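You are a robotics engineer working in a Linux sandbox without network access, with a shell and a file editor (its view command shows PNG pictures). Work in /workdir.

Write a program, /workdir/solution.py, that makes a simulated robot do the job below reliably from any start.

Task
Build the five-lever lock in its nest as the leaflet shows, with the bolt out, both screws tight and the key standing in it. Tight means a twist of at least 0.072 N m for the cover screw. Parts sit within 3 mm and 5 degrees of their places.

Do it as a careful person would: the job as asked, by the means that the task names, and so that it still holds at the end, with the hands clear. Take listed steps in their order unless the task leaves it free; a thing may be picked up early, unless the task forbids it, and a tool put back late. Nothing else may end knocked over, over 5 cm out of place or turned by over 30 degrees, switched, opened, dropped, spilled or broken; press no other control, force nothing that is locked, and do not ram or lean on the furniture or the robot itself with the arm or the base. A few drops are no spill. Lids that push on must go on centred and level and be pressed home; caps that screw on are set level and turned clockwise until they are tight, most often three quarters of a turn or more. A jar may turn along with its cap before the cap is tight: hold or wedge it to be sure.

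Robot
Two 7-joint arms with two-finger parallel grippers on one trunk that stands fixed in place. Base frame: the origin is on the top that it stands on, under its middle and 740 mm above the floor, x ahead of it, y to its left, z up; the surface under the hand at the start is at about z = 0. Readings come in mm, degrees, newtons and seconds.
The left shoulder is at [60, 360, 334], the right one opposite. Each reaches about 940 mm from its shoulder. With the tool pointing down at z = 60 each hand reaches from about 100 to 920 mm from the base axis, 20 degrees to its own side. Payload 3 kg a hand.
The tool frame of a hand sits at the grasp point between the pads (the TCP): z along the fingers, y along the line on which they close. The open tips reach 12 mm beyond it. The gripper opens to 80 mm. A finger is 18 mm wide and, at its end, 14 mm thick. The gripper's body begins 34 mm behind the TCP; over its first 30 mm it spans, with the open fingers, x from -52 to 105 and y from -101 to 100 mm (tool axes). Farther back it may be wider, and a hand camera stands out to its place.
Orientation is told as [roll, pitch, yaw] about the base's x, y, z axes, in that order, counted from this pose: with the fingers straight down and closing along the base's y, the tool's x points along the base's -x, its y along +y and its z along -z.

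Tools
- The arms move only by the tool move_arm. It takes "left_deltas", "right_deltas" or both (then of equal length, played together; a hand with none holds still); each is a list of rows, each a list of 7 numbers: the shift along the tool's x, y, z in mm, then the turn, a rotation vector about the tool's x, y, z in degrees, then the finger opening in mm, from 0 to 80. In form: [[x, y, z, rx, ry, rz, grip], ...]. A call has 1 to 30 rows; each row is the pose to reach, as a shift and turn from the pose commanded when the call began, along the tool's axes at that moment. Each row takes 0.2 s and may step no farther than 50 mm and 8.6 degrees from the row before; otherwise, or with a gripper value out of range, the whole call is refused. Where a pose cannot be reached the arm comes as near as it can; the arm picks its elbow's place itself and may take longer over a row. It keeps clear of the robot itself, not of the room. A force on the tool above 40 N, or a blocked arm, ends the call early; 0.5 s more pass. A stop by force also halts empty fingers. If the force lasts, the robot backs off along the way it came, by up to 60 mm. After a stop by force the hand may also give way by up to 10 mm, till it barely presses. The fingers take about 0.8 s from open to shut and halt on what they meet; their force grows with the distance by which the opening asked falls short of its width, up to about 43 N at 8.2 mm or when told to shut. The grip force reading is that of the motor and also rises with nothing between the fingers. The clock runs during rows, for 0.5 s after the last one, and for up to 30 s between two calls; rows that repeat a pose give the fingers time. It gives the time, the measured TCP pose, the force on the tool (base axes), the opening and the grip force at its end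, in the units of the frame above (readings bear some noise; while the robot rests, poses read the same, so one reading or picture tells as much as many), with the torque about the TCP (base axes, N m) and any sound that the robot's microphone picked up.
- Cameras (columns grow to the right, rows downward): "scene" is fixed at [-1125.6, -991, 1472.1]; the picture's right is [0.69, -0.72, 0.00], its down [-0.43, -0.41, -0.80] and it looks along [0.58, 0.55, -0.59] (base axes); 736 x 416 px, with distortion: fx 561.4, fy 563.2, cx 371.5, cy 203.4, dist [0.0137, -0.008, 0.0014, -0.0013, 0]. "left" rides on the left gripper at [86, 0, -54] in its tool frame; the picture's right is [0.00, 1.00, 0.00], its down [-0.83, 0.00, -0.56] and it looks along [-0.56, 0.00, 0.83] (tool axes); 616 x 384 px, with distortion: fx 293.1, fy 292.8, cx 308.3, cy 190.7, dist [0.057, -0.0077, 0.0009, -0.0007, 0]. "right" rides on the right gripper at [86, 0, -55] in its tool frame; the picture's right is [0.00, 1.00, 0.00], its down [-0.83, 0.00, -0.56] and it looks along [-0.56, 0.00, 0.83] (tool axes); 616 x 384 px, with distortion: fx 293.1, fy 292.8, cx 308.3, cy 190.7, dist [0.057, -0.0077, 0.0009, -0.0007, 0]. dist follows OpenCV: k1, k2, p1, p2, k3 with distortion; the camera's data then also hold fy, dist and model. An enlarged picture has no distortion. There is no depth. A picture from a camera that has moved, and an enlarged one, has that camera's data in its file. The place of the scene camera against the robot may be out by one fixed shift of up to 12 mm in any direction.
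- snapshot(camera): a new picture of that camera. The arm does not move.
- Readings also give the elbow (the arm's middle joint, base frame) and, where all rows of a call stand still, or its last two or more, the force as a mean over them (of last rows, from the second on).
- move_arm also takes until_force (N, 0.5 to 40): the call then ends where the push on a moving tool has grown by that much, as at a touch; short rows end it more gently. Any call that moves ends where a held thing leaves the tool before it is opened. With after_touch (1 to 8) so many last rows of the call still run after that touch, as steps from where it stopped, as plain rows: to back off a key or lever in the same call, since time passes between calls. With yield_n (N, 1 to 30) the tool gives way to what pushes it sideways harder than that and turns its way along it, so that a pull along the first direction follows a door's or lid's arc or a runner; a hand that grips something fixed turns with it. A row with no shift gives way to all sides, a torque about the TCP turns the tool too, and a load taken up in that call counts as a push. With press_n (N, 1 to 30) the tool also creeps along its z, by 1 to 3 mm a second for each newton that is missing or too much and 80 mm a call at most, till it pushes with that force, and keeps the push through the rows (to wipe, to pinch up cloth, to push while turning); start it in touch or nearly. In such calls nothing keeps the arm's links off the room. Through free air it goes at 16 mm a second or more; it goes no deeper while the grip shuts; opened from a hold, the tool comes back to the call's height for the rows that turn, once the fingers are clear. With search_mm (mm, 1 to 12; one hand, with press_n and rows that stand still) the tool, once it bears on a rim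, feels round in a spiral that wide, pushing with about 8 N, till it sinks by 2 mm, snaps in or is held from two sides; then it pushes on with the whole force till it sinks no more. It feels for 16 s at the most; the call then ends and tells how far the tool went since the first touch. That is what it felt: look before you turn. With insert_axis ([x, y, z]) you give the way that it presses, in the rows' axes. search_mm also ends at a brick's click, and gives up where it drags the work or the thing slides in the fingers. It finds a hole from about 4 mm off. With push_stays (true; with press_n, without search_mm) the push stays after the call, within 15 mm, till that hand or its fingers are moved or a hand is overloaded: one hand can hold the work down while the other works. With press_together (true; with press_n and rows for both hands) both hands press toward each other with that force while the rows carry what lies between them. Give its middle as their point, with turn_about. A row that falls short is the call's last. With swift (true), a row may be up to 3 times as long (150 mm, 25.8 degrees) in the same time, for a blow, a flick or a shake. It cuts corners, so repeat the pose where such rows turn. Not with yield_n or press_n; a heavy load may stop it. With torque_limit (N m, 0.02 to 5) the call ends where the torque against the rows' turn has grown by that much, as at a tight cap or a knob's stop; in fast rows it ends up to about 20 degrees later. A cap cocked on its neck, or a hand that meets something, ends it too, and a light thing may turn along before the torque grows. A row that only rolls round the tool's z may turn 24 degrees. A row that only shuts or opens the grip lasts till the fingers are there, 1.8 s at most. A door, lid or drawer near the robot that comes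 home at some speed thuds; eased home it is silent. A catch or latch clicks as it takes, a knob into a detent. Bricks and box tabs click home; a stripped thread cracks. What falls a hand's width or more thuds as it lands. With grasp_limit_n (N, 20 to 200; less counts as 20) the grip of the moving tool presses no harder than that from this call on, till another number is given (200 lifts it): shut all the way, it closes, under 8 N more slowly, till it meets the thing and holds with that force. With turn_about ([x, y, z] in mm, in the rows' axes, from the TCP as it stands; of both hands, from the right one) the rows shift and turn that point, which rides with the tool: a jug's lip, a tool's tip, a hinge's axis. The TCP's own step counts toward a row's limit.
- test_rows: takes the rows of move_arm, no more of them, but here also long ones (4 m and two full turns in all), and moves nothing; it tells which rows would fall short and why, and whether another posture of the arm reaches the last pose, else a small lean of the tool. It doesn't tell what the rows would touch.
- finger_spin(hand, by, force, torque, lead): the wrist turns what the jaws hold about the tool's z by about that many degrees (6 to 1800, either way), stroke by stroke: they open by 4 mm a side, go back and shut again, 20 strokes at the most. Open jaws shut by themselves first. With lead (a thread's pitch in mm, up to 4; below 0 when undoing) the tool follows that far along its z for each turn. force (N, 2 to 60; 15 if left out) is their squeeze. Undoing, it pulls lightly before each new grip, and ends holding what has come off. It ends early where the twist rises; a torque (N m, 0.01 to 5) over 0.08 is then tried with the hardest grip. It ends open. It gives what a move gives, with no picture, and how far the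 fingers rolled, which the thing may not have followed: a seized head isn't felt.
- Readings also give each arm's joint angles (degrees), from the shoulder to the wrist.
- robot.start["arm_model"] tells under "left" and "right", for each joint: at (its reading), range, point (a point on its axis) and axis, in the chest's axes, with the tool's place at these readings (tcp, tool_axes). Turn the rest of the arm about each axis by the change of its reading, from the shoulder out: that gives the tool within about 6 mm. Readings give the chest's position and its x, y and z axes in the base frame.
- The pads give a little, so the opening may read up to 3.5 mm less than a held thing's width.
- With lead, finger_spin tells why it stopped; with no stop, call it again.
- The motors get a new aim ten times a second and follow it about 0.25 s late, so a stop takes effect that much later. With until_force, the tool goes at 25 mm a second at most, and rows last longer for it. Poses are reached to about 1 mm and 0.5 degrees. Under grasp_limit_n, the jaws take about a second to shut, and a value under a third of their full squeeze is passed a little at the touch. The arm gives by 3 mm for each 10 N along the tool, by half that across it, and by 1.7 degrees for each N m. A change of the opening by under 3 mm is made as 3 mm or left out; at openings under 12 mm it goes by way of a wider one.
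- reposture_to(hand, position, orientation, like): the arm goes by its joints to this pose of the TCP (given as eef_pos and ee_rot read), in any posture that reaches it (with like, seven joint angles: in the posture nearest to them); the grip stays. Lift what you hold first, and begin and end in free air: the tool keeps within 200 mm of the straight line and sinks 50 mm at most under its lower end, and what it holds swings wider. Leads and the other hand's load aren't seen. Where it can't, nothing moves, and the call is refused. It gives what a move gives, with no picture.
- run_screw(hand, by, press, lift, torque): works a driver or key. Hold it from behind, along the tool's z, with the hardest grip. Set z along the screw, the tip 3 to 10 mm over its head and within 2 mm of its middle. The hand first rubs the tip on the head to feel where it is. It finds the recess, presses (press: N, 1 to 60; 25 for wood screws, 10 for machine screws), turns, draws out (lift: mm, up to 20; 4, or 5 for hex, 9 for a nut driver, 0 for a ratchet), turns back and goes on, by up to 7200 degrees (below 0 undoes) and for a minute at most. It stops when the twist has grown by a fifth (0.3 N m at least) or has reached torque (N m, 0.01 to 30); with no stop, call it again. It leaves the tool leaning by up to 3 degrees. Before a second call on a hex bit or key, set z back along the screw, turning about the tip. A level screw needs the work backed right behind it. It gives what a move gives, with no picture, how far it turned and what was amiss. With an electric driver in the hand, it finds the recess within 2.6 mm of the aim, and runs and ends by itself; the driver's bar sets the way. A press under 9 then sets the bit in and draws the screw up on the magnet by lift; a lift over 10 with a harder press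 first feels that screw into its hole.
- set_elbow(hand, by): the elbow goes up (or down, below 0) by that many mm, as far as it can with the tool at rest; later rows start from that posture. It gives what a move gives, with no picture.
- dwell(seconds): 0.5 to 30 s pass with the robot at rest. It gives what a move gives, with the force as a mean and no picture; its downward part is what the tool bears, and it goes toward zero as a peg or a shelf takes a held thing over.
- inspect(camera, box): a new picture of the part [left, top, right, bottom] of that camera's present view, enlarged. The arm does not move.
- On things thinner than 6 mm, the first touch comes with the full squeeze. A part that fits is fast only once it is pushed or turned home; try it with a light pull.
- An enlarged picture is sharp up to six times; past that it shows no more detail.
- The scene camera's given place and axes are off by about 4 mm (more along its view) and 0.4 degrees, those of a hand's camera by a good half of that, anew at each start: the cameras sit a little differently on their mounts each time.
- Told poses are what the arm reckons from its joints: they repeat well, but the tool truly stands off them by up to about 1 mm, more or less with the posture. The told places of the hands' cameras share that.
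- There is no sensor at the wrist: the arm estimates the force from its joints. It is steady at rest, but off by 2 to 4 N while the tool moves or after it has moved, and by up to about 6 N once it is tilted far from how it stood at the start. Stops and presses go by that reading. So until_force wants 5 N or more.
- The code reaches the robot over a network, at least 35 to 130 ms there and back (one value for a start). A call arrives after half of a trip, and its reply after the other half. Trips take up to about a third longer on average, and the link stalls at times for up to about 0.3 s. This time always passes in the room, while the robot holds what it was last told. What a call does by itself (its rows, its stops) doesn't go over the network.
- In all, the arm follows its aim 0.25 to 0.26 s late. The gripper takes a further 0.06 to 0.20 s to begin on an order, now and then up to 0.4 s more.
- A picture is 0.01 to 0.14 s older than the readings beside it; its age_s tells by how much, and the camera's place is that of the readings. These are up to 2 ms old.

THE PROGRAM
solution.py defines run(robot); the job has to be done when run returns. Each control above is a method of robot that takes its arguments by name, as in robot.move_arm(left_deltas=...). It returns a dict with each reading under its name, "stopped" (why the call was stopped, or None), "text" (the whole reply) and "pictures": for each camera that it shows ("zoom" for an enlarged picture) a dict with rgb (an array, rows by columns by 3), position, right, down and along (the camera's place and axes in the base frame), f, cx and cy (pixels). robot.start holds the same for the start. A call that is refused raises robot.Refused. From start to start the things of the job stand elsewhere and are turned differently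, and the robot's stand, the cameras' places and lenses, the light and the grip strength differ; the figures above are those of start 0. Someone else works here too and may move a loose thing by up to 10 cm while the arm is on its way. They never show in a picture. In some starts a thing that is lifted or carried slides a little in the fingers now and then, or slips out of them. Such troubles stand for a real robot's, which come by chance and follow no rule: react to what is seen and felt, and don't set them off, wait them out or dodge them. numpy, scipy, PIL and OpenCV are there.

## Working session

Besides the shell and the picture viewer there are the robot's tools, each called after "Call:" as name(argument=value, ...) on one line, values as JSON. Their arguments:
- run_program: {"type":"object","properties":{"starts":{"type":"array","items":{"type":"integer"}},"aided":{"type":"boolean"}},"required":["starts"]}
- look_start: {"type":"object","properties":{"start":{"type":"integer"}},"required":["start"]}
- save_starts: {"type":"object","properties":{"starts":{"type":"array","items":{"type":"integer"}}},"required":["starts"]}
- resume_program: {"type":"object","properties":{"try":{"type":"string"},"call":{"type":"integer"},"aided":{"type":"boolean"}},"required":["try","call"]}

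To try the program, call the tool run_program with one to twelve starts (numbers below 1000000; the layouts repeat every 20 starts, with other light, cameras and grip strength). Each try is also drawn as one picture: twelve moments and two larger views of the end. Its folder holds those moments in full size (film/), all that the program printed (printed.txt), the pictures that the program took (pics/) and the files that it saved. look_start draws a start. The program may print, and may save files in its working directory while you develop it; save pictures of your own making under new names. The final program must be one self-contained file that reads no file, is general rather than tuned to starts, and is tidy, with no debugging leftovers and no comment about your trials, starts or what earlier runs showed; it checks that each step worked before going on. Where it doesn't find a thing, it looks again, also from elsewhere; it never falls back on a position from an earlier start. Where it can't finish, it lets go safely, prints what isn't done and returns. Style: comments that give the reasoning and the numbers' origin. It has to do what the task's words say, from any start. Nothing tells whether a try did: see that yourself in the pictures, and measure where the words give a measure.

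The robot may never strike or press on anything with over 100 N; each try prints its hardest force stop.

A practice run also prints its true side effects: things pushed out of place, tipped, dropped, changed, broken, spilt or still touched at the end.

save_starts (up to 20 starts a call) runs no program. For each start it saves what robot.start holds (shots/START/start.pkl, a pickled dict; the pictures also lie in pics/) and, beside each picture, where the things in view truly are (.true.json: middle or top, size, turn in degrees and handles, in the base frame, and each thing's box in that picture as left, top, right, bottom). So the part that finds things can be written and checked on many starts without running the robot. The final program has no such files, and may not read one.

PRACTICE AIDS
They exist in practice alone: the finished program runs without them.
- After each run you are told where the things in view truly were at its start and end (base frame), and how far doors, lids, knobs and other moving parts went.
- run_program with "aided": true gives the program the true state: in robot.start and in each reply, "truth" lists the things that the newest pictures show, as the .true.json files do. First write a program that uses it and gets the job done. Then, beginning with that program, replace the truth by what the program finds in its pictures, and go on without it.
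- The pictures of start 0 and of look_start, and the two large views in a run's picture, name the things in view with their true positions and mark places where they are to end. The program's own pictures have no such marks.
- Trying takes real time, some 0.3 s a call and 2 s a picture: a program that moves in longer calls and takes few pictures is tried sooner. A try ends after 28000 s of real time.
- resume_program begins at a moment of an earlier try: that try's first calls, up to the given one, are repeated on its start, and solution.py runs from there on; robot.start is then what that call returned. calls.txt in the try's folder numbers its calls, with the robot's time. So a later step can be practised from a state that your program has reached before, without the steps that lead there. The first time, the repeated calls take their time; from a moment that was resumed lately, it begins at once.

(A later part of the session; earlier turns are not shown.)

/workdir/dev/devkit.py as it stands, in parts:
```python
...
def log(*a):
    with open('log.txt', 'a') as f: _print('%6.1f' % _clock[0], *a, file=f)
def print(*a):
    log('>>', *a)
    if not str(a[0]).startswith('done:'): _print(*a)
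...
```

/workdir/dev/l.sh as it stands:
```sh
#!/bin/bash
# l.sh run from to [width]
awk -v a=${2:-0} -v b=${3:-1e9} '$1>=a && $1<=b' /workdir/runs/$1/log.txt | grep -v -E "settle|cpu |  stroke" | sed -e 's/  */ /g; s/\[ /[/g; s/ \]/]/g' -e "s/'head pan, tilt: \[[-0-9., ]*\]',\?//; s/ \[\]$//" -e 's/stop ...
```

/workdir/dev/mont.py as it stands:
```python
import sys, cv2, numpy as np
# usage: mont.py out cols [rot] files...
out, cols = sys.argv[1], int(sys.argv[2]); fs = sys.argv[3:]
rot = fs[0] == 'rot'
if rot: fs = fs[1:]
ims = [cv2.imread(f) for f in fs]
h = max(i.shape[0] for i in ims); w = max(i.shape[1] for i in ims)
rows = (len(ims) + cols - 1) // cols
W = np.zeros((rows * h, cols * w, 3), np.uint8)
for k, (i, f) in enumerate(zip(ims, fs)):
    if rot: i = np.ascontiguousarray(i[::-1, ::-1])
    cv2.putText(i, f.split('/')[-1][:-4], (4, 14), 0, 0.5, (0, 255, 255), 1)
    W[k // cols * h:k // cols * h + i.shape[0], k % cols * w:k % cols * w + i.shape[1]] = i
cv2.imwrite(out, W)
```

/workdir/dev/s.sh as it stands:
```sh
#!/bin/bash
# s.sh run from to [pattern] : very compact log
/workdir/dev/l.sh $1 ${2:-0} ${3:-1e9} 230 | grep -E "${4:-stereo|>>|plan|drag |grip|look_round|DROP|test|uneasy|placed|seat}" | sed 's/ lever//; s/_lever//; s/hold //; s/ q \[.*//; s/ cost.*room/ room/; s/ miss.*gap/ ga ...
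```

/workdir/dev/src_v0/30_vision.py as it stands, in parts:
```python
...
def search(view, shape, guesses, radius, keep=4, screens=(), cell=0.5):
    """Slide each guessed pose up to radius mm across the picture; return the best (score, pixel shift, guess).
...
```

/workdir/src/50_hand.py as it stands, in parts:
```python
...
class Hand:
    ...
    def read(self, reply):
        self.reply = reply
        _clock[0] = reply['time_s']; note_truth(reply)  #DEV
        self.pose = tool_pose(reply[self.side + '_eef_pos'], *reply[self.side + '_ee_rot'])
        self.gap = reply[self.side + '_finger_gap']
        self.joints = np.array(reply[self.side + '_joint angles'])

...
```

Call:
run_program(starts=[200,202,203,204,205,207])

```text
start 200: the program ran to its end; ended at 938 s after 634 calls; force stops 0; side effects: none; picture: runs/064_start200/film.png
truly, at the start (base frame, mm): deadbolt middle [79.0, -112.0, 9.0], turned 110.0 degrees; red-dot lever middle [260.0, 298.0, 13.0], turned 2.0 degrees; green-dot lever middle [260.0, 467.0, 13.0], turned -3.0 degrees; white-dot lever middle [260.0, 241.0, 13.0], turned 1.0 degrees; blue-dot lever middle [260.0, 413.0, 13.0], turned -1.0 degrees; black-dot lever middle [260.0, 354.0, 13.0], turned 3.0 degrees; keyhole curtain middle [261.0, -14.0, 9.0], turned -76.0 degrees; lock cover middle [215.0, -94.0, 7.0], turned -11.0 degrees; lever key middle [216.0, -273.0, 41.0], turned -90.0 degrees; leaflet middle [476.0, 389.0, 133.0], turned -94.0 degrees; yellow screwdriver middle [362.0, -107.0, 15.0], turned -83.0 degrees; lock case middle [253.0, 98.0, 20.0], turned -90.0 degrees; stock carton middle [600.0, -340.0, 45.0], turned -95.0 degrees
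truly, at the end (base frame, mm): deadbolt middle [265.0, 112.0, 20.0], turned -90.0 degrees; lock cover middle [253.0, 98.0, 37.0], turned -90.0 degrees; lever key middle [233.0, 96.0, 49.0], turned -89.0 degrees; lock case middle [253.0, 98.0, 20.0], turned -90.0 degrees; yellow screwdriver middle [362.0, -107.0, 15.0], turned -83.0 degrees; leaflet middle [476.0, 389.0, 133.0], turned -94.0 degrees; white box front wall middle [303.0, -825.0, 2.0], turned to -0.0 degrees (shut 90.0, open 0.0); white box wall top middle [303.0, -795.0, 2.0], turned to -0.0 degrees (shut 90.0, open 0.0); white box inner wall middle [303.0, -766.0, 2.0], turned to -0.0 degrees (shut 90.0, open 0.0); white box left front ear middle [416.0, -826.0, 2.0], turned to -0.0 degrees (shut 90.0, open 0.0); white box middle [303.0, -923.0, 2.0], turned -180.0 degrees; white box left side middle [416.0, -923.0, 2.0], turned to -0.0 degrees (shut 90.0, open 0.0); leaflet middle [587.0, -980.0, 133.0], turned -90.0 degrees
truly, parts that move: white box inner wall turns from 90 (shut) to 0 (open) degrees: -0 at the start, -0 to -0 on the way, -0 at the end; white box front wall turns from 90 (shut) to 0 (open) degrees: -0 at the start, -0 to -0 on the way, -0 at the end; white box wall top turns from 90 (shut) to 0 (open) degrees: -0 at the start, -0 to -0 on the way, -0 at the end; white box left front ear turns from 90 (shut) to 0 (open) degrees: -0 at the start, -0 to -0 on the way, -0 at the end; white box left side turns from 90 (shut) to 0 (open) degrees: -0 at the start, -0 to -0 on the way, -0 at the end
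the white lever is not where it was
the white lever is not where it was
the blue lever is not where it was
the blue lever is not where it was
the blue lever is not where it was
the black lever slipped out of the fingers

start 202: the program ran to its end; ended at 741 s after 510 calls; force stops 0; side effects: none; picture: runs/064_start202/film.png
truly, at the start (base frame, mm): deadbolt middle [373.0, -437.0, 9.0], turned -35.0 degrees; red-dot lever middle [310.0, 248.0, 13.0], turned 2.0 degrees; green-dot lever middle [310.0, 417.0, 13.0], turned -3.0 degrees; white-dot lever middle [310.0, 191.0, 13.0], turned 1.0 degrees; blue-dot lever middle [310.0, 363.0, 13.0], turned -1.0 degrees; black-dot lever middle [310.0, 304.0, 13.0], turned 3.0 degrees; keyhole curtain middle [220.0, 99.0, 9.0], turned 173.0 degrees; lock cover middle [297.0, -149.0, 7.0], turned -42.0 degrees; lever key middle [266.0, -323.0, 41.0], turned -90.0 degrees; cover screw middle [274.0, -400.0, 4.0], turned 85.0 degrees; cover screw middle [379.0, -331.0, 4.0], turned 82.0 degrees; leaflet middle [581.0, 299.0, 133.0], turned -98.0 degrees; yellow screwdriver middle [483.0, -167.0, 15.0], turned -53.0 degrees; stock carton middle [650.0, -390.0, 45.0], turned -95.0 degrees; lock case middle [303.0, 48.0, 20.0], turned -90.0 degrees
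truly, at the end (base frame, mm): deadbolt middle [315.0, 63.0, 20.0], turned -90.0 degrees; lock cover middle [303.0, 48.0, 37.0], turned -90.0 degrees; lever key middle [284.0, 47.0, 49.0], turned -89.0 degrees; lock case middle [303.0, 48.0, 20.0], turned -90.0 degrees; yellow screwdriver middle [483.0, -167.0, 15.0], turned -53.0 degrees; leaflet middle [581.0, 299.0, 133.0], turned -98.0 degrees; white box inner wall middle [353.0, -816.0, 2.0], turned to -0.0 degrees (shut 90.0, open 0.0); white box wall top middle [353.0, -845.0, 2.0], turned to -0.0 degrees (shut 90.0, open 0.0); white box front wall middle [353.0, -875.0, 2.0], turned to -0.0 degrees (shut 90.0, open 0.0); white box right front ear middle [240.0, -876.0, 2.0], turned to -0.0 degrees (shut 90.0, open 0.0); white box left front ear middle [466.0, -876.0, 2.0], turned to -0.0 degrees (shut 90.0, open 0.0)
truly, parts that move: white box inner wall turns from 90 (shut) to 0 (open) degrees: -0 at the start, -0 to -0 on the way, -0 at the end; white box wall top turns from 90 (shut) to 0 (open) degrees: -0 at the start, -0 to -0 on the way, -0 at the end; white box front wall turns from 90 (shut) to 0 (open) degrees: -0 at the start, -0 to -0 on the way, -0 at the end; white box right front ear turns from 90 (shut) to 0 (open) degrees: -0 at the start, -0 to -0 on the way, -0 at the end; white box left front ear turns from 90 (shut) to 0 (open) degrees: -0 at the start, -0 to -0 on the way, -0 at the end

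start 203: the program ran to its end; ended at 694 s after 475 calls; force stops 1, the hardest at 40 N; side effects: none; picture: runs/064_start203/film.png
truly, at the start (base frame, mm): deadbolt middle [382.0, -194.0, 9.0], turned -128.0 degrees; red-dot lever middle [310.0, 298.0, 13.0], turned 2.0 degrees; green-dot lever middle [310.0, 468.0, 13.0], turned -3.0 degrees; white-dot lever middle [310.0, 241.0, 13.0], turned 1.0 degrees; blue-dot lever middle [310.0, 413.0, 13.0], turned -1.0 degrees; black-dot lever middle [310.0, 354.0, 13.0], turned 3.0 degrees; keyhole curtain middle [323.0, -31.0, 9.0], turned -118.0 degrees; lock cover middle [172.0, -69.0, 7.0], turned -131.0 degrees; lever key middle [266.0, -273.0, 41.0], turned -90.0 degrees; yellow screwdriver middle [577.0, -5.0, 15.0], turned -90.0 degrees; leaflet middle [536.0, 337.0, 133.0], turned -87.0 degrees; stock carton middle [650.0, -340.0, 45.0], turned -95.0 degrees; lock case middle [303.0, 98.0, 20.0], turned -90.0 degrees
truly, at the end (base frame, mm): deadbolt middle [316.0, 112.0, 20.0], turned -90.0 degrees; lock cover middle [304.0, 98.0, 37.0], turned -90.0 degrees; lever key middle [285.0, 97.0, 49.0], turned -90.0 degrees; cover screw middle [334.0, 51.0, 28.0], turned -38.0 degrees; cover screw middle [272.0, 145.0, 28.0], turned 160.0 degrees; lock case middle [303.0, 98.0, 20.0], turned -90.0 degrees; yellow screwdriver middle [577.0, -5.0, 15.0], turned -90.0 degrees; leaflet middle [536.0, 337.0, 133.0], turned -87.0 degrees; steel stool middle [200.0, 150.0, -415.0], turned 110.0 degrees
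truly, parts that move: white box left front ear turns from 90 (shut) to 0 (open) degrees: -0 at the start, -0 to -0 on the way, -0 at the end; white box inner wall turns from 90 (shut) to 0 (open) degrees: -0 at the start, -0 to -0 on the way, -0 at the end; white box front wall turns from 90 (shut) to 0 (open) degrees: -0 at the start, -0 to -0 on the way, -0 at the end

start 204: the program ran to its end; ended at 833 s after 592 calls; force stops 0; side effects: none; picture: runs/064_start204/film.png
truly, at the start (base frame, mm): deadbolt middle [143.0, -145.0, 9.0], turned 130.0 degrees; red-dot lever middle [310.0, 248.0, 13.0], turned 2.0 degrees; green-dot lever middle [310.0, 418.0, 13.0], turned -3.0 degrees; white-dot lever middle [307.0, 188.0, 13.0], turned -8.0 degrees; blue-dot lever middle [310.0, 363.0, 13.0], turned -1.0 degrees; black-dot lever middle [310.0, 304.0, 13.0], turned 3.0 degrees; keyhole curtain middle [242.0, -149.0, 9.0], turned 49.0 degrees; lock cover middle [415.0, -338.0, 7.0], turned 59.0 degrees; lever key middle [266.0, -323.0, 41.0], turned -90.0 degrees; cover screw middle [250.0, -84.0, 3.0], turned -50.0 degrees; cover screw middle [386.0, -191.0, 3.0], turned -53.0 degrees; leaflet middle [607.0, 198.0, 133.0], turned -85.0 degrees; yellow screwdriver middle [448.0, -125.0, 15.0], turned -89.0 degrees; stock carton middle [650.0, -390.0, 45.0], turned -95.0 degrees; lock case middle [303.0, 48.0, 20.0], turned -90.0 degrees
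truly, at the end (base frame, mm): deadbolt middle [315.0, 63.0, 20.0], turned -90.0 degrees; lock cover middle [303.0, 49.0, 37.0], turned -90.0 degrees; lever key middle [283.0, 48.0, 49.0], turned -91.0 degrees; cover screw middle [272.0, 96.0, 28.0], turned -76.0 degrees; lock case middle [303.0, 49.0, 20.0], turned -90.0 degrees; yellow screwdriver middle [448.0, -125.0, 15.0], turned -89.0 degrees; leaflet middle [607.0, 198.0, 133.0], turned -85.0 degrees; white box inner wall middle [353.0, -816.0, 2.0], turned to -0.0 degrees (shut 90.0, open 0.0); white box wall top middle [353.0, -845.0, 2.0], turned to -0.0 degrees (shut 90.0, open 0.0); white box front wall middle [353.0, -875.0, 2.0], turned to -0.0 degrees (shut 90.0, open 0.0); white box right front ear middle [240.0, -876.0, 2.0], turned to -0.0 degrees (shut 90.0, open 0.0); white box left front ear middle [466.0, -876.0, 2.0], turned to -0.0 degrees (shut 90.0, open 0.0)
truly, parts that move: white box inner wall turns from 90 (shut) to 0 (open) degrees: -0 at the start, -0 to -0 on the way, -0 at the end; white box front wall turns from 90 (shut) to 0 (open) degrees: -0 at the start, -0 to -0 on the way, -0 at the end; white box wall top turns from 90 (shut) to 0 (open) degrees: -0 at the start, -0 to -0 on the way, -0 at the end; white box right front ear turns from 90 (shut) to 0 (open) degrees: -0 at the start, -0 to -0 on the way, -0 at the end; white box left front ear turns from 90 (shut) to 0 (open) degrees: -0 at the start, -0 to -0 on the way, -0 at the end
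the bolt does not look seated
the cover is not where it was
the key slipped out of the fingers
the fingers did not shut on the key

start 205: the program ran to its end; ended at 690 s after 494 calls; force stops 0; side effects: none; picture: runs/064_start205/film.png
truly, at the start (base frame, mm): deadbolt middle [127.0, -65.0, 9.0], turned -125.0 degrees; red-dot lever middle [310.0, 198.0, 13.0], turned 2.0 degrees; green-dot lever middle [310.0, 368.0, 13.0], turned -3.0 degrees; white-dot lever middle [310.0, 141.0, 13.0], turned 1.0 degrees; blue-dot lever middle [310.0, 313.0, 13.0], turned -1.0 degrees; black-dot lever middle [310.0, 254.0, 13.0], turned 3.0 degrees; keyhole curtain middle [167.0, 40.0, 9.0], turned -86.0 degrees; lock cover middle [157.0, -224.0, 7.0], turned 116.0 degrees; lever key middle [266.0, -373.0, 41.0], turned -90.0 degrees; cover screw middle [410.0, -22.0, 4.0], turned -56.0 degrees; leaflet middle [594.0, 219.0, 133.0], turned -87.0 degrees; yellow screwdriver middle [558.0, -124.0, 15.0], turned -102.0 degrees; stock carton middle [650.0, -440.0, 45.0], turned -95.0 degrees; lock case middle [303.0, -2.0, 20.0], turned -90.0 degrees
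truly, at the end (base frame, mm): deadbolt middle [315.0, 13.0, 20.0], turned -91.0 degrees; lock cover middle [303.0, -2.0, 37.0], turned -90.0 degrees; lever key middle [283.0, -3.0, 49.0], turned -89.0 degrees; lock case middle [303.0, -2.0, 20.0], turned -90.0 degrees; yellow screwdriver middle [558.0, -124.0, 15.0], turned -102.0 degrees; leaflet middle [594.0, 219.0, 133.0], turned -87.0 degrees; white box inner wall middle [353.0, -866.0, 2.0], turned to -0.0 degrees (shut 90.0, open 0.0); white box wall top middle [353.0, -895.0, 2.0], turned to -0.0 degrees (shut 90.0, open 0.0); brass padlock middle [303.0, -718.0, 9.0], turned -82.0 degrees; white box front wall middle [353.0, -925.0, 2.0], turned to -0.0 degrees (shut 90.0, open 0.0); key packet middle [413.0, -725.0, 9.0], turned -96.0 degrees; white box right front ear middle [240.0, -926.0, 2.0], turned to -0.0 degrees (shut 90.0, open 0.0)
truly, parts that move: white box inner wall turns from 90 (shut) to 0 (open) degrees: -0 at the start, -0 to -0 on the way, -0 at the end; white box wall top turns from 90 (shut) to 0 (open) degrees: -0 at the start, -0 to -0 on the way, -0 at the end; white box front wall turns from 90 (shut) to 0 (open) degrees: -0 at the start, -0 to -0 on the way, -0 at the end; white box right front ear turns from 90 (shut) to 0 (open) degrees: -0 at the start, -0 to -0 on the way, -0 at the end

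start 207: the program ran to its end; ended at 839 s after 564 calls; force stops 0; side effects: none; picture: runs/064_start207/film.png
truly, at the start (base frame, mm): deadbolt middle [225.0, -330.0, 9.0], turned -83.0 degrees; red-dot lever middle [310.0, 348.0, 13.0], turned 2.0 degrees; green-dot lever middle [310.0, 517.0, 13.0], turned -3.0 degrees; white-dot lever middle [310.0, 291.0, 13.0], turned 1.0 degrees; blue-dot lever middle [310.0, 463.0, 13.0], turned -1.0 degrees; black-dot lever middle [310.0, 404.0, 13.0], turned 3.0 degrees; keyhole curtain middle [430.0, 46.0, 9.0], turned -55.0 degrees; lock cover middle [167.0, -102.0, 7.0], turned -93.0 degrees; lever key middle [266.0, -223.0, 41.0], turned -90.0 degrees; leaflet middle [604.0, 352.0, 133.0], turned -83.0 degrees; yellow screwdriver middle [514.0, 9.0, 15.0], turned -71.0 degrees; stock carton middle [650.0, -290.0, 45.0], turned -95.0 degrees; lock case middle [303.0, 148.0, 20.0], turned -90.0 degrees
truly, at the end (base frame, mm): deadbolt middle [316.0, 163.0, 20.0], turned -90.0 degrees; keyhole curtain middle [282.0, 147.0, 20.0], turned -90.0 degrees; lock cover middle [303.0, 148.0, 37.0], turned -90.0 degrees; lever key middle [284.0, 147.0, 49.0], turned -90.0 degrees; cover screw middle [334.0, 101.0, 28.0], turned -71.0 degrees; cover screw middle [272.0, 195.0, 28.0], turned 159.0 degrees; lock case middle [303.0, 148.0, 20.0], turned -90.0 degrees; yellow screwdriver middle [514.0, 9.0, 15.0], turned -71.0 degrees; leaflet middle [604.0, 352.0, 133.0], turned -83.0 degrees; steel stool middle [200.0, 200.0, -415.0], turned 110.0 degrees
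truly, parts that move: white box inner wall turns from 90 (shut) to 0 (open) degrees: -0 at the start, -0 to -0 on the way, -0 at the end; white box right side turns from 90 (shut) to 0 (open) degrees: -0 at the start, -0 to -0 on the way, -0 at the end; white box left front ear turns from 90 (shut) to 0 (open) degrees: -0 at the start, -0 to -0 on the way, -0 at the end
the bolt slipped out of the fingers
the left arm was stopped
the screw 2 does not look seated
```

```bash
cd /workdir; cat > dev/v.py <<'EOF'
import sys,re,glob,cv2,numpy as np
# compact check of whole tries: offsets seen after placing, screw checks, and the last view of each
ims=[]
for d in sorted(glob.glob('runs/%s_start*'%sys.argv[1])):
    try: L=open(d+'/log.txt').read().split('\n')
    except OSError: L=[]
    off={}
    for l in L:
        m=re.search(r'placed (.*) off \[(.*)\]',l)
        if m: v=np.array(m.group(2).split(),float); off[m.group(1).replace(' lever','')]='%.1f/%+.1f/%.0f'%(np.hypot(*v[:2]),v[2],np.linalg.norm(v[3:]))
    if L: print(d[5:],' '.join('%s %s'%kv for kv in off.items()),'| like',re.findall(r'likeness (\S+)','\n'.join(L)),'heads',[x.split()[2] for x in re.findall(r'head .* off \[(.*)\]','\n'.join(L))],'done',sum('>> done' in l for l in L))
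    p=sorted(f for f in glob.glob(d+'/pics/*.png') if 'zoom' in f)
    im=cv2.imread(p[-2]); cv2.putText(im,d[5:],(5,20),0,0.6,(0,255,255),1); ims.append(cv2.resize(im,(616,384)))
while len(ims)%3: ims.append(ims[0]*0)
cv2.imwrite('dev/m.png',np.vstack([np.hstack(ims[i:i+3]) for i in range(0,len(ims),3)]))
EOF
python3 dev/v.py 064; grep -h "passed its limit" runs/064_start203/log.txt | cut -c1-200; dev/s.sh 064_start200 100 420 'lever|>>|look_round' 150 | head -5;  dev/l.sh 064_start200 100 480 150 | grep -E "white|blue|>>|look_round" | cut -c1-150 | head -50
```

```text
064_start200 bolt 1.5/-0.9/0 red 1.2/+0.1/4 green 0.3/+0.3/2 white 0.9/+0.5/1 blue 0.6/+0.0/2 black 0.4/-0.1/2 curtain 0.5/+0.3/3 cover 0.5/-0.0/0 screw 1 1.2/-0.1/3 screw 2 0.1/-0.2/0 key 0.1/-0.3/2 | like ['0.97', '0.99'] heads ['4.64', '1.67', '0.02', '0.3', '5.22', '1.8', '0.16', '0.13'] done 14
064_start202 bolt 0.7/-0.1/0 red 1.0/+0.4/2 green 0.2/+0.6/1 white 0.2/+0.4/1 blue 0.8/+1.0/2 black 0.2/+0.2/2 curtain 0.2/+0.3/1 cover 0.3/+0.0/0 screw 1 0.1/-0.3/0 screw 2 0.8/-0.7/1 key 0.3/-0.2/1 | like ['1.00', '0.99'] heads ['4.85', '1.6', '0.12', '0.05', '5.08', '1.74', '0.43', '0.27'] done 14
064_start203 bolt 0.5/+0.2/0 red 1.2/+0.7/3 green 0.1/+0.2/2 white 0.2/+0.5/2 blue 0.4/+0.5/3 black 0.8/+0.5/2 curtain 0.2/+0.1/0 cover 0.5/-0.1/0 screw 1 0.1/-0.3/1 screw 2 0.3/+0.1/5 key 0.2/-0.4/0 | like ['0.96', '0.98'] heads ['4.8', '1.81', '0.08', '0.08', '4.97', '1.71', '0.62', '0.12'] done 14
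064_start204 bolt 2.0/-2.3/1 red 1.3/+0.0/1 green 1.3/+0.1/2 white 0.6/-0.0/1 blue 0.7/-0.2/1 black 0.9/-0.5/2 curtain 1.2/-0.1/1 cover 0.4/+0.0/0 screw 1 0.6/-0.2/1 screw 2 0.2/-0.1/0 key 1.7/-0.1/1 | like ['1.00', '0.99'] heads ['4.93', '1.72', '-0.03', '0.01', '4.9', '1.69', '0.24', '-0.17'] done 14
064_start205 bolt 0.2/-0.3/0 red 0.7/-0.3/4 green 0.9/+0.7/3 white 0.1/-0.5/1 blue 0.6/+0.2/1 black 0.1/-0.3/2 curtain 0.6/+0.8/0 cover 0.5/+0.1/0 screw 1 0.9/-0.1/5 screw 2 0.4/+0.1/3 key 0.4/-0.3/1 | like ['0.99', '0.99'] heads ['4.88', '1.67', '-0.09', '0.08', '5.02', '1.65', '0.11', '0.2'] done 14
064_start207 bolt 0.3/-0.4/0 red 0.3/+0.9/2 green 0.6/+0.1/2 white 0.4/+0.7/2 blue 0.6/+0.8/2 black 0.7/+0.7/2 curtain 0.2/+0.1/0 cover 0.3/-0.1/0 screw 1 1.7/-0.4/3 screw 2 2.7/-0.5/3 key 0.5/+1.1/0 | like ['1.00', '0.99'] heads ['4.85', '1.65', '0.35', '-0.06', '4.88', '1.67', '-0.27', '-0.02'] done 14
 287.8    ! left [314.5  71.3  45. ] miss [-1.5   1.3   1.99] F [1.0, 0.8, 0.1] gap 0.0 0.1 q [ 29  15  14 156 -22  10  65] ['head pan, tilt: [16.9, 67.8]', 'stopped in row 5 (left hand): the force on
 287.8   slid left [314.5  71.3  45. ] miss [0. 0. 0.] F [1.0, 0.8, 0.1] gap 0.0 0.1 q [ 29  15  14 156 -22  10  65] ['head pan, tilt: [16.9, 67.8]', 'stopped in row 5 (left hand): the force on the to
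 105.0 019_red q 0.95 [264.8 63.85 14.92 0.01 -0.01 -86.24] 
 105.0 placed red off [0.07 1.2 0.08 0.02 0.02 3.69]
 105.0 >> done: put in the red
 105.0 ===== put in green t 105.0
 105.0 plan green left (-47, 0, 1) pitch 20 yaw -3 -> -88 lean 20 room 5.0 1.0 
 105.0 >> done: put in the red lever
 165.1 >> done: put in the green lever
 165.1 ===== put in white lever t 165.1
 165.1 plan white lever left hold (-47, 0, 1) pitch 40 yaw 1 -> -89 lean 40 cost 4.1 room 5.4 0.6 
 171.7 026_white_lever NONE 
 171.7 >> the white lever is not where it was
 180.1 027_round_white_lever truth
 180.1 028_white_lever q 0.98 [281.48 235.37 13.29 -0.23 -0.96 0.8] 
 183.1 029_white_lever_stereo q 0.97 [281.38 235.41 12.22 -0.03 0.06 0.8] flat
 183.1 look_round 1.94
 183.1 plan white lever left hold (-47, 0, 1) pitch 40 yaw 1 -> -89 lean 40 cost 4.9 room 5.7 0.6 
 187.2 030_white_lever NONE 
 187.2 >> the white lever is not where it was
 193.4 031_round_white_lever truth
 193.4 032_white_lever q 0.99 [281.67 235.02 13.01 0.02 -0.09 0.79] 
 196.3 033_white_lever_stereo q 0.91 [281.38 235.07 13.38 0.13 -0.05 0.81] flat
 196.3 look_round 1.82
 196.3 plan white lever right hold (-47, 0, 1) pitch -10 yaw -179 -> 91 lean 10 cost 5.1 room 3.2 1.0 
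 221.4 034_white_lever q 0.97 [282.1 234.91 13.58 0.1 -0.27 0.91] 
 222.8 035_white_lever_stereo q 0.82 [282.22 234.92 13.41 -0.07 0.02 1.] flat
 238.0 038_white_lever_held q 0.95 [263.59 64.45 37.78 0.02 0.42 -88.03] change [1.23 -0.01 -0.1 -0.87 -0.12 -0.27]
 246.2 039_white_lever q 0.96 [263.36 63.86 19.77 -0.01 -0.04 -88.7] 
 246.2 placed white lever off [0.39 -0.8 0.47 -0.01 -0.13 1.23]
 246.2 >> done: put in the white lever
 246.2 ===== put in blue lever t 246.2
 246.2 plan blue lever left hold (-47, 0, 1) pitch 40 yaw -1 -> -88 lean 40 cost 3.8 room 7.2 1.0 
 266.8 040_blue_lever NONE 
 266.8 >> the blue lever is not where it was
 272.9 041_round_blue_lever truth
 272.9 042_blue_lever q 0.99 [281.68 405.17 13.18 -0.35 -1.03 -1.26] 
 275.9 043_blue_lever_stereo q 0.94 [281.46 405.22 13.51 0.24 -0.07 -1.25] flat
 275.9 look_round 1.87
 275.9 plan blue lever left hold (-47, 0, 1) pitch 40 yaw -1 -> -88 lean 40 cost 4.2 room 9.1 1.0 
 280.1 044_blue_lever NONE 
 280.1 >> the blue lever is not where it was
 286.0 045_round_blue_lever truth
 286.0 046_blue_lever q 0.99 [281.68 404.96 12.58 -0.01 0.19 -1.31] 
 288.7 047_blue_lever_stereo q 0.85 [281.59 404.99 12.32 0.13 -0.1 -1.26] flat
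 288.7 look_round 1.70
 288.7 plan blue lever left hold (-47, 0, 1) pitch 40 yaw -1 -> -88 lean 40 cost 4.9 room 8.2 1.0 
 293.1 048_blue_lever NONE 
 293.1 >> the blue lever is not where it was
 299.3 049_round_blue_lever truth
 299.3 050_blue_lever q 0.99 [281.7 405.14 12.92 -0.77 -0.62 -1.26] 
 302.4 051_blue_lever_stereo q 0.97 [281.58 405.18 12.83 0.12 -0.02 -1.25] flat
 302.4 look_round 1.94
 302.4 drag blue lever left [array([54., 0., 0.])] from [259.53 410.38 29.78] yaw 22 lean 32 0 1.5
 350.9 052_round_blue_lever truth
 350.9 053_blue_lever q 0.97 [309.96 404.54 3.33 -1.01 17.71 -3.11] 
 353.7 054_blue_lever_stereo q 0.89 [309.55 404.62 4.25 0.54 17.66 -3.35] TILTED (flat 0.37)
```

View /workdir/dev/m.png

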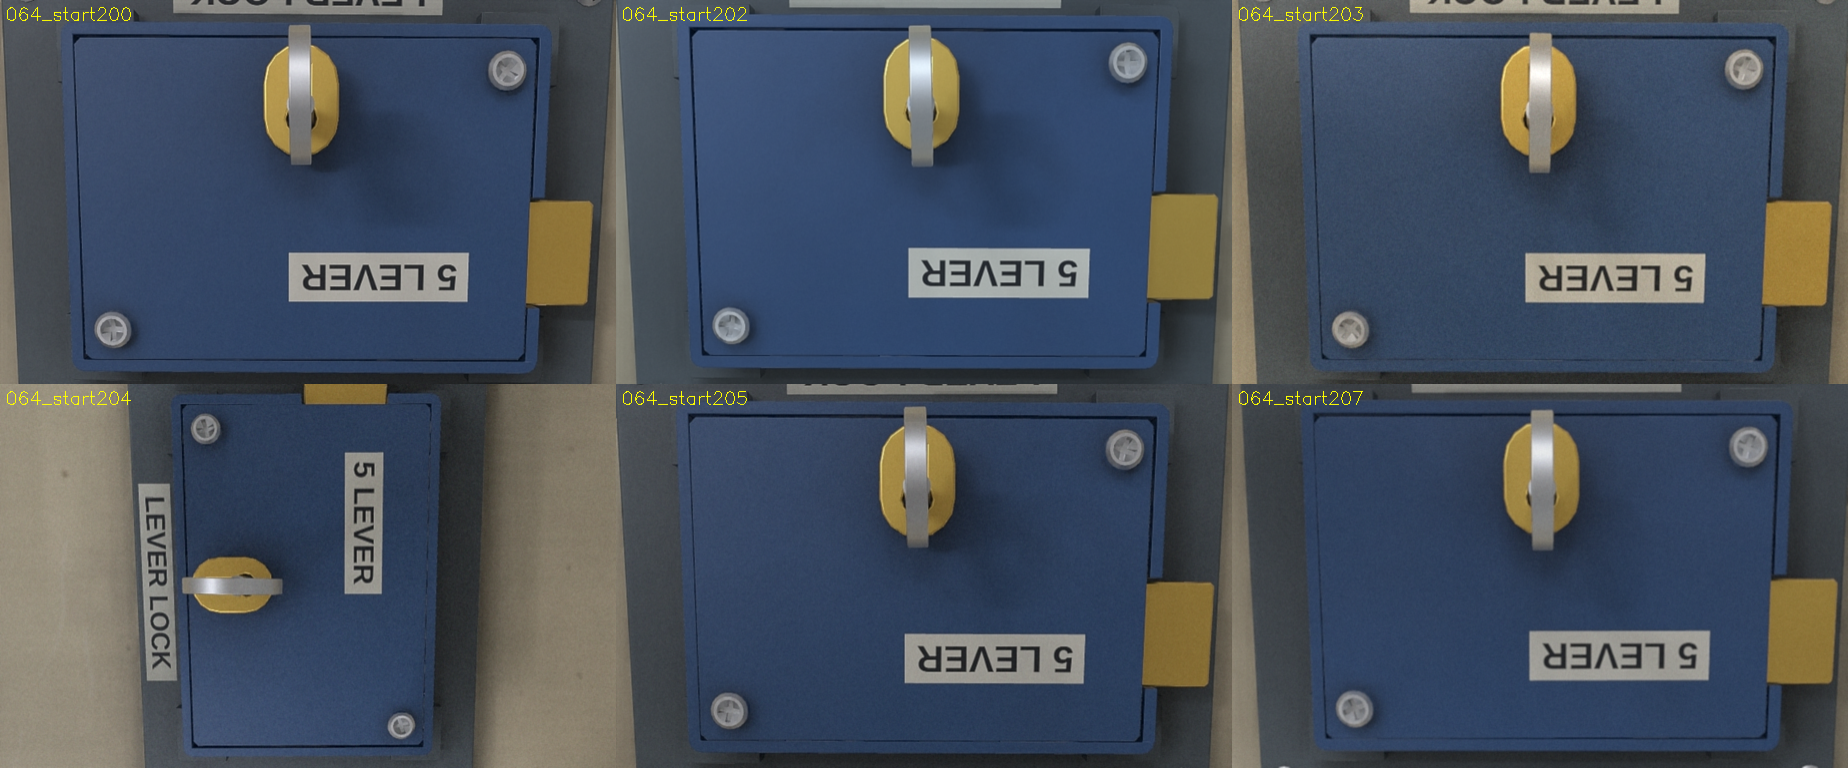

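```bash
cd /workdir; python3 dev/mont.py dev/m.png 3 runs/064_start200/026*.jpg runs/064_start200/040*.jpg runs/064_start200/042*.jpg; dev/l.sh 064_start203 268 310 200 | grep -E "pressed|slid|placed"; dev/s.sh 064_start207 0 140 'stereo|>>|plan|drag |grip|look_round|placed|held|!' 150 | head -30; grep -h "arm was stopped" -B3 runs/064_start207/log.txt | cut -c1-330
```

```text
 286.2 pressed left [313. 73. 44.5] miss [0.03 0.16 0.75] F [2.6, 1.9, 1.6] gap 0.0 23.4 q [30 15 14 157 -23 9 65]
 287.8 slid left [314.5 71.3 45.] miss [0. 0. 0.] F [1.0, 0.8, 0.1] gap 0.0 0.1 q [29 15 14 156 -22 10 65] [ 'stopped in row 5 (left hand): the force on the tool passed its limit at 40 N (the readings
 292.1 pressed left [312.9 72.6 44.5] miss [0. 0. 0.] F [1.0, 1.8, 0.4] gap 0.0 0.0 q [30 15 14 157 -23 9 65] [ "TOUCH row 9
 293.8 slid left [311.3 74.9 44.6] miss [1.4 -0.7 1.61] F [2.7, 1.0, 5.0] gap 0.0 0.2 q [30 15 13 157 -23 9 66]
 298.8 pressed left [312.9 72.9 44.9] miss [0.58 0.45 1.72] F [1.2, 2.1, 2.9] gap 0.1 0.4 q [30 15 14 157 -22 9 65]
 300.4 slid left [311.7 70.6 44.7] miss [1.8 0.7 1.3] F [4.3, 2.2, 1.9] gap 0.2 1.0 q [30 15 14 156 -23 9 66]
 304.5 pressed left [313.4 73.1 44.6] miss [0.43 0.26 1.35] F [0.4, 0.8, 4.4] gap 0.0 0.3 q [30 15 14 157 -22 9 65]
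 306.1 slid left [316.4 76. 44.7] miss [0. -0.1 1.6] F [-0.9, 0.3, 3.3] gap 0.0 0.1 q [29 15 14 157 -22 9 64]
 310.0 placed cover off [-0.05 0.54 -0.06 0.12 -0.02 -0.05]
 10.8 plan bolt left (-39.35, 0, 12) pitch -10 yaw -173 -> -180 lean 10 room 3.4 8.0 
 49.0 009_bolt_stereo q 0.85 [223.99 -330.53 0.3 0.43 -0.14 -83.01] flat
 55.0 grip short 0.9 gap 35.7 38.3
 65.4 >> the bolt slipped out of the fingers
 95.3 017_bolt_stereo q 0.54 [344.57 81.66 33.2 -69.1 -69.27 69.33] flat
 95.3 018_bolt_stereo q 0.29 [325.26 -98.93 32.88 54.38 -69.94 -55.25] TILTED (flat 0.16)
 95.3 019_bolt_stereo q 0.37 [364.82 49.73 26.96 67.18 64.65 73.26] TILTED (flat 0.14)
 95.3 look_round 0.86
 112.7 024_bolt_stereo q 0.41 [332.45 -111.56 55.2 97.6 -22. -124.31] TILTED (flat 0.11)
 112.7 025_bolt_stereo q 0.34 [346.5 83.61 29.67 -69.54 -70.02 69.01] flat
 112.7 look_round
 129.0 030_bolt_stereo q 0.49 [236.28 58.95 9.6 62.5 58.99 77.22] TILTED (flat 0.27)
 129.0 031_bolt_stereo q 0.36 [284.91 -100.58 23.56 -32.89 64.5 -38.9] TILTED (flat 0.19)
 129.0 look_round
 139.6 034_bolt_stereo q 0.86 [313.45 -163.53 -0.5 0.12 0.09 -85.88] flat
 139.6 look_round 1.72
 139.6 plan bolt left (-39.35, 0, 12) pitch 20 yaw 4 -> 0 lean 20 room 7.7 8.0 
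 454.6    foretold [ 79.  37.   3. 126. 136. -24. -56.] [120.  39. -36. 149.  57.  -4.  33.]
 454.6    086_screw_1_held q 0.93 [ 276.49   -0.26    9.82 -102.26    0.26  148.  ] change [1.14 0.22 0.01 0.1  7.83 0.02] slid q 0.93 [1.14 0.22 0.01 0.1  7.83 0.02]
 457.5    ! left [273.7  -0.5  23. ] miss [ 0.21 -0.29  2.14] F [-0.2, -1.0, 0.1] gap 8.0 22.3 q [128  44 -45 154  23  -7  69] ['head pan, tilt: [14.4, 65.6]', "stopped in row 1 (left hand): the arm was blocked (arm near the robot's body); the commanded pose is now the measured one"]
 457.5 >> the left arm was stopped
```

View /workdir/dev/m.png

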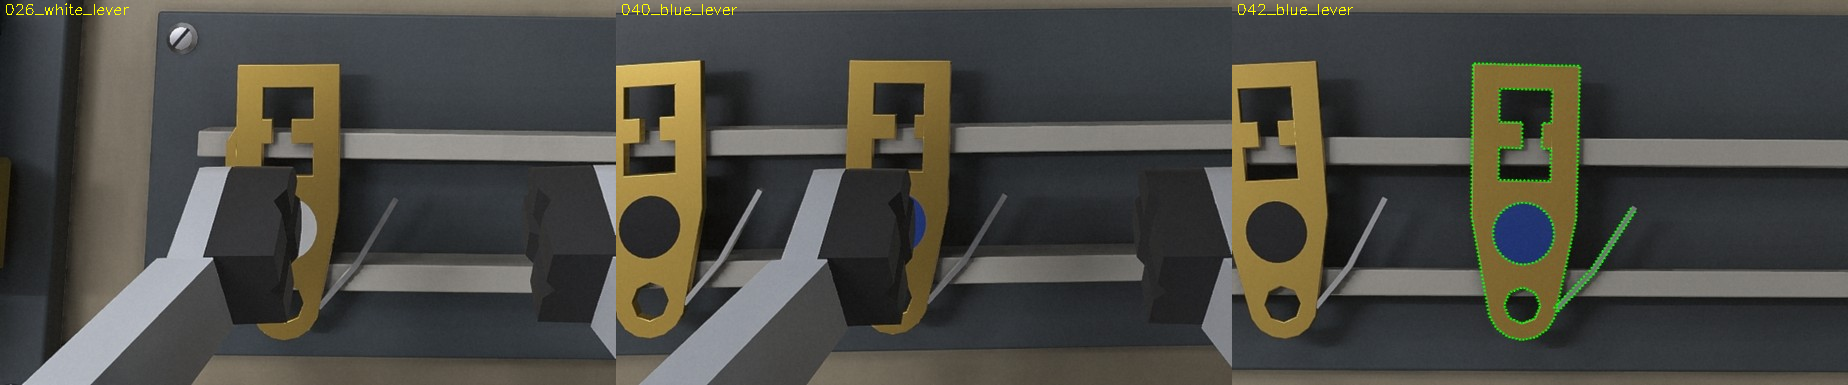

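```bash
cd /workdir; sed -n 1,135p src/30_vision.py; sed -n 198,290p src/30_vision.py
```

```text
# ----------------------------------------------------------------------------------------------
# Seeing: fit an edge model to pictures
# ----------------------------------------------------------------------------------------------

def told_camera(picture):
    axes = np.array([picture['right'], picture['down'], picture['along']], float).T
    return frame(picture['position'], Rotation.from_matrix(axes).as_matrix())


class View:
    """An undistorted picture, the pose of its camera (eye), and the hand that took it."""

    def __init__(self, picture, eye, hand, tool):
        self.rgb = picture['rgb']
        self.image = cv2.GaussianBlur(self.rgb.astype(np.float32), (0, 0), 0.6)
        self.eye, self.hand, self.tool = eye, hand, tool
        self.screens = [(jaws_shape(hand.gap), tool)]  # (shape, pose) of what blocks the sight
        self.gap = hand.gap  #DEV
        self.focal, self.centre = picture['f'], np.array([picture['cx'], picture['cy']], float)
        self.size = np.array(self.rgb.shape[1::-1])

    def project(self, points):
        Q = apply(inv(self.eye), points)
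        return self.centre + self.focal * Q[..., :2] / np.maximum(Q[..., 2:], 1)

    def inside(self, pixels, margin=3):
        return (pixels > margin).all(-1) & (pixels < self.size - 1 - margin).all(-1)

    def colours(self, pixels):
        pixels = pixels.astype(np.float32)
        return cv2.remap(self.image, pixels[..., 0], pixels[..., 1], cv2.INTER_LINEAR, borderMode=cv2.BORDER_REPLICATE)

    def scale(self, points):
        """Pixels per mm at these points."""
        return self.focal / np.linalg.norm(points - self.eye[:3, 3], axis=-1)

    def screened(self, points, screens=()):
        hidden = np.zeros(len(points), bool)
        for shape, T in [*self.screens, *screens]:
            back = inv(T)
            P, eye = apply(back, points), apply(back, self.eye[:3, 3])
            middle, radius = shape.ball
            ray = (P - eye) / np.linalg.norm(P - eye, axis=1)[:, None]
            near = np.linalg.norm(np.cross(ray, middle - eye), axis=1) < radius
            if near.any():
                hidden[near] |= shape.hides(P[near], eye, -0.05)
        return hidden

    def unexplained(self, screens=(), margin=0.0):
        """A mask of the picture without the screens and so many mm round them."""
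        mask = np.ones(self.size[::-1], np.uint8)
        for shape, T in [*self.screens, *screens]:
            width = int(np.clip(margin * self.scale(T[:3, 3]), 2, 12))
            for solid in shape.solids:
                if not solid.plain and apply(inv(self.eye) @ T, solid.corners)[:, 2].min() > 20:
                    hull = cv2.convexHull(self.project(apply(T, solid.corners)).astype(np.int32))
                    cv2.fillPoly(mask, [hull], 0)
                    cv2.polylines(mask, [hull], True, 0, 2 * width)
            for pixel in self.project(apply(T, shape.points[shape.showing(apply(inv(T), self.eye[:3, 3]))])).astype(int).tolist():
                cv2.circle(mask, pixel, width, 0, -1)
        return mask

    def between_edges(self, screens):
        """A mask of the picture without the edges that the screens show, so that what lies on them is left."""
        mask = self.unexplained()
        for shape, T in screens:
            k = self.visible(shape, T, [screen for screen in screens if screen[1] is not T])
            ends = [self.project(apply(T, shape.points[k] + a * shape.step * shape.along[k])) for a in (-0.5, 0.5)]
            px = self.scale(T[:3, 3])
            cv2.polylines(mask, np.stack(ends, 1).astype(np.int32), False, 0, math.ceil(2 * px))
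            for P in shape.fixings:
                cv2.circle(mask, self.project(apply(T, P)).astype(int).tolist(), round(6 * px), 0, -1)
        return mask

    def visible(self, shape, T, screens=()):
        """Indices of the edge points that should show."""
        k = shape.showing(apply(inv(T), self.eye[:3, 3]))
        k = k[self.inside(self.project(apply(T, shape.points[k])))]
        return k[~self.screened(apply(T, shape.points[k]), screens)]

    def tangents(self, shape, T, k):
        pixels = self.project(apply(T, shape.points[k]))
        step = self.project(apply(T, shape.points[k] + 0.1 * shape.along[k])) - pixels
        return pixels, step / np.linalg.norm(step, axis=1)[:, None]

    def edges(self, shape, T, k, reach):
        """The best picture edge within reach mm across each point: its pixel, normal and a weight of 0 to 1."""
        pixels, tangent = self.tangents(shape, T, k)
        normal = np.c_[-tangent[:, 1], tangent[:, 0]]
        scale = np.median(self.scale(apply(T, shape.points[k])))
        r = max(reach * scale, 1.5)
        s = np.arange(-int(r + 5), int(r + 5) + 1)
        across = pixels[:, None] + s[None, :, None] * normal[:, None]
        spread = 0.3 * min(shape.step * scale, 10)
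        profile = np.mean([self.colours(across + a * spread * tangent[:, None]) for a in (-1, -0.5, 0, 0.5, 1)], 0)
        slope = np.linalg.norm(gaussian_filter1d(profile, 0.9, axis=1, order=1), axis=2)
        peak = (slope > np.roll(slope, 1, 1)) & (slope >= np.roll(slope, -1, 1)) & (np.abs(s) <= r)
        # Near edges count for more, and strong ones only a little more, so that highlights don't win.
        j = (peak * np.minimum(slope, 3 + 0.25 * slope) * np.exp(-(s / r) ** 2)).argmax(1)
        i = np.arange(len(k))
        a, b, c = slope[i, j - 1], slope[i, j], slope[i, (j + 1) % len(s)]
        offset = s[j] + np.clip(0.5 * (a - c) / np.minimum(a - 2 * b + c, -1e-6), -0.5, 0.5)
        grain = max(0.5, 1.5 * np.percentile(slope, 30))
        weight = peak[i, j] * np.clip((b - grain) / (2 * grain), 0, 1)
        return pixels + offset[:, None] * normal, normal, weight

    def agreement(self, shape, T, screens=()):
        """The share of the expected edges that are there, with the right direction."""
        k = self.visible(shape, T, screens)
        if len(k) < 5:
            return 0.0
        pixels, tangent = self.tangents(shape, T, k)
        found, normal, weight = self.edges(shape, T, k, 0.35)
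        across, along = (np.linalg.norm(self.colours((found + step)[None]) - self.colours((found - step)[None]), axis=2)[0]
                         for step in (normal, tangent))
        # A pose that is mostly out of sight must not pass on a few edges.
        expected = max(len(k), 0.4 * len(shape.showing(apply(inv(T), self.eye[:3, 3]))))
        return (weight * (across > 1.5 * along)).sum() / expected


class Fit:
    """A pose found in pictures; its quality is the share of the expected edges that were there."""

    def __init__(self, pose, views, shape, screens=()):
        self.pose, self.views = pose, views
        self.quality = np.mean([view.agreement(shape, pose, screens) for view in views])
        # Hidden edges count against a fit here, or one that is sunk into a screen would win.
        self.merit = self.quality + np.mean([view.agreement(shape, pose) for view in views])
        self.shape = shape  #DEV


def best(fits):
    return max(fits, key=lambda fit: fit.merit, default=None)


        warp = cv2.getPerspectiveTransform(square + (r + pad), ((pixels + 0.5) * zoom - 0.5).astype(np.float32))
        flat, seen = (cv2.warpPerspective(a, warp, (2 * (r + pad) + 1,) * 2, flags=cv2.INTER_LINEAR | cv2.WARP_INVERSE_MAP)
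                      for a in (image, mask))
        gx, gy = cv2.Sobel(flat, -1, 1, 0, scale=1 / 8), cv2.Sobel(flat, -1, 0, 1, scale=1 / 8)
        xx, yy, xy = (cv2.transform(a * b, np.ones((1, 3))) for a, b in ((gx, gx), (gy, gy), (gx, gy)))
        norm = xx + yy + 12 + 4 * np.median((xx + yy)[::4, ::4])
        return [cv2.GaussianBlur(cv2.erode(seen, None) * a / norm, (0, 0), 0.8) for a in (yy - xx, -2 * xy)]

    @functools.lru_cache(maxsize=None)
    def response(layer, direction):
        a = direction * np.pi / 6
        return cv2.addWeighted(field(layer)[0], 100 * np.cos(a), field(layer)[1], 100 * np.sin(a), 0, dtype=cv2.CV_16S)

    peaks = []
    for T, template in zip(guesses, templates):
        sums = np.zeros((2, 2 * r + 1, 2 * r + 1), np.int16)
        for group, layer, direction, u, v in (template + (0, 0, 0, pad, pad)).tolist():
            sums[group] += response(layer, direction)[v:v + 2 * r + 1, u:u + 2 * r + 1]
        # Lengthwise and crosswise edges both have to be there, or any long line would score well.
        score = cv2.multiply(np.maximum(sums[0], 0), sums[1], dtype=cv2.CV_32F)
        full = 100 ** 2 * (np.bincount(template[:, 0], minlength=2) + 2).prod()
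        for _ in range(min(keep, math.ceil(reach / shape.ball[1]))):
            _, top, _, (u, v) = cv2.minMaxLoc(score)
            peaks.append((math.sqrt(max(top, 0) / full), plane @ shift((u - r) * cell, (v - r) * cell) @ inv(plane) @ T))
            cv2.circle(score, (u, v), int(shape.ball[1] / cell), 0, -1)
    return distinct(peaks, shape, 4 * cell, keep)


def distinct(peaks, shape, within, keep):
    """The best of these (score, pose), without those whose points all lie near a better one's."""
    probes, kept, seen = shape.points[::len(shape.points) // 12], [], []
    for score, T in sorted(peaks, key=lambda peak: -peak[0]):
        P = apply(T, probes)
        if len(kept) < keep and all(np.linalg.norm(P - Q, axis=1).max() > within for Q in seen):
            kept.append((score, T))
            seen.append(P)
    return kept


def spun(shape, T, cell, sweep=180):
    """The pose T, turned about the vertical in steps that move no point by more than 2.5 cells."""
    middle, radius = shape.ball
    n = math.ceil(math.radians(sweep) * radius / (2.5 * cell))
    about = frame(apply(T, middle))
    return [about @ turn(rz=a) @ inv(about) @ T for a in np.linspace(-sweep, sweep, 2 * n + 1)[sweep == 180:]]


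def hue_match(view, shape, T, reach=0.0):
    """Slide a pose by up to reach mm till it covers a patch whose hue differs from the ground; return (score, pose).

    This is for bright steel: its rim mirrors the bench, and its shadow has sharper edges than it has itself.
    """
    eye, middle, cell = view.eye[:3, 3], apply(T, shape.ball[0]), 0.35
    sight = (middle - eye) / np.linalg.norm(middle - eye)
    across = np.linalg.svd(sight[None])[2][1:]
    n, r = round((shape.ball[1] + 2) / cell), round(reach / cell)
    grid = middle + cell * np.dstack(np.mgrid[-n - r:n + r + 1, -n - r:n + r + 1]) @ across
    hue = np.log(cv2.GaussianBlur(view.colours(view.project(grid)), (0, 0), 0.7) + 6)
    hue -= hue.mean(2, keepdims=True)
    inner = np.s_[r:r + 2 * n + 1, r:r + 2 * n + 1]
    behind = apply(inv(T), eye + 1.5 * (grid[inner].reshape(-1, 3) - eye))
    body = np.uint8(shape.hides(behind, apply(inv(T), eye), -0.1)).reshape(2 * n + 1, -1)
    inside, outside = (cell * cv2.distanceTransform(mask, cv2.DIST_L2, 3) for mask in (body, 1 - body))
    core, halo = inside > 1, (outside > 0) & (outside < 2)
    ground = np.median(hue[inner][halo], 0)
    contrast = np.linalg.norm(hue[inner][core] - ground, axis=1)
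    grey = np.median(hue[inner][core][contrast >= np.median(contrast)], 0)
    alike = np.exp(-(np.linalg.norm(hue - grey, axis=2) / max(0.6 * np.linalg.norm(grey - ground), 0.07)) ** 4)
    scores = cv2.matchTemplate(np.float32(alike), np.float32(core / core.sum() - halo / halo.sum()), cv2.TM_CCORR)
    _, score, _, (v, u) = cv2.minMaxLoc(scores)
    ray = middle + cell * np.array([u - r, v - r]) @ across - eye
    return score, shift(*(eye + ray * (middle - eye)[2] / ray[2] - middle)) @ T


def spots(view, screens, z=4.0, keep=12):
    """Places at height z where something small and unexplained shows: (strength, place), best first."""
    mask = view.unexplained(screens, 3.0)
    gx, gy = (cv2.Sobel(view.image.mean(2), -1, *order, scale=1 / 8) for order in ((1, 0), (0, 1)))
    weight = mask / (gx * gx + gy * gy + 25)
    px = view.focal / (view.eye[2, 3] - z)
    xx, yy, xy = (cv2.GaussianBlur(a * weight, (0, 0), 4 * px) for a in (gx * gx, gy * gy, gx * gy))
    strength = (xx + yy) / 2 - np.hypot((xx - yy) / 2, xy)  # great only where edges run in all directions
    found = []
    for _ in range(keep):
        _, top, _, pixel = cv2.minMaxLoc(strength)
        ray = view.eye[:3, :3] @ np.r_[(pixel - view.centre) / view.focal, 1]
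        found.append((top, view.eye[:3, 3] + ray * (z - view.eye[2, 3]) / ray[2]))
        cv2.circle(strength, pixel, int(18 * px), 0, -1)
    return found
```

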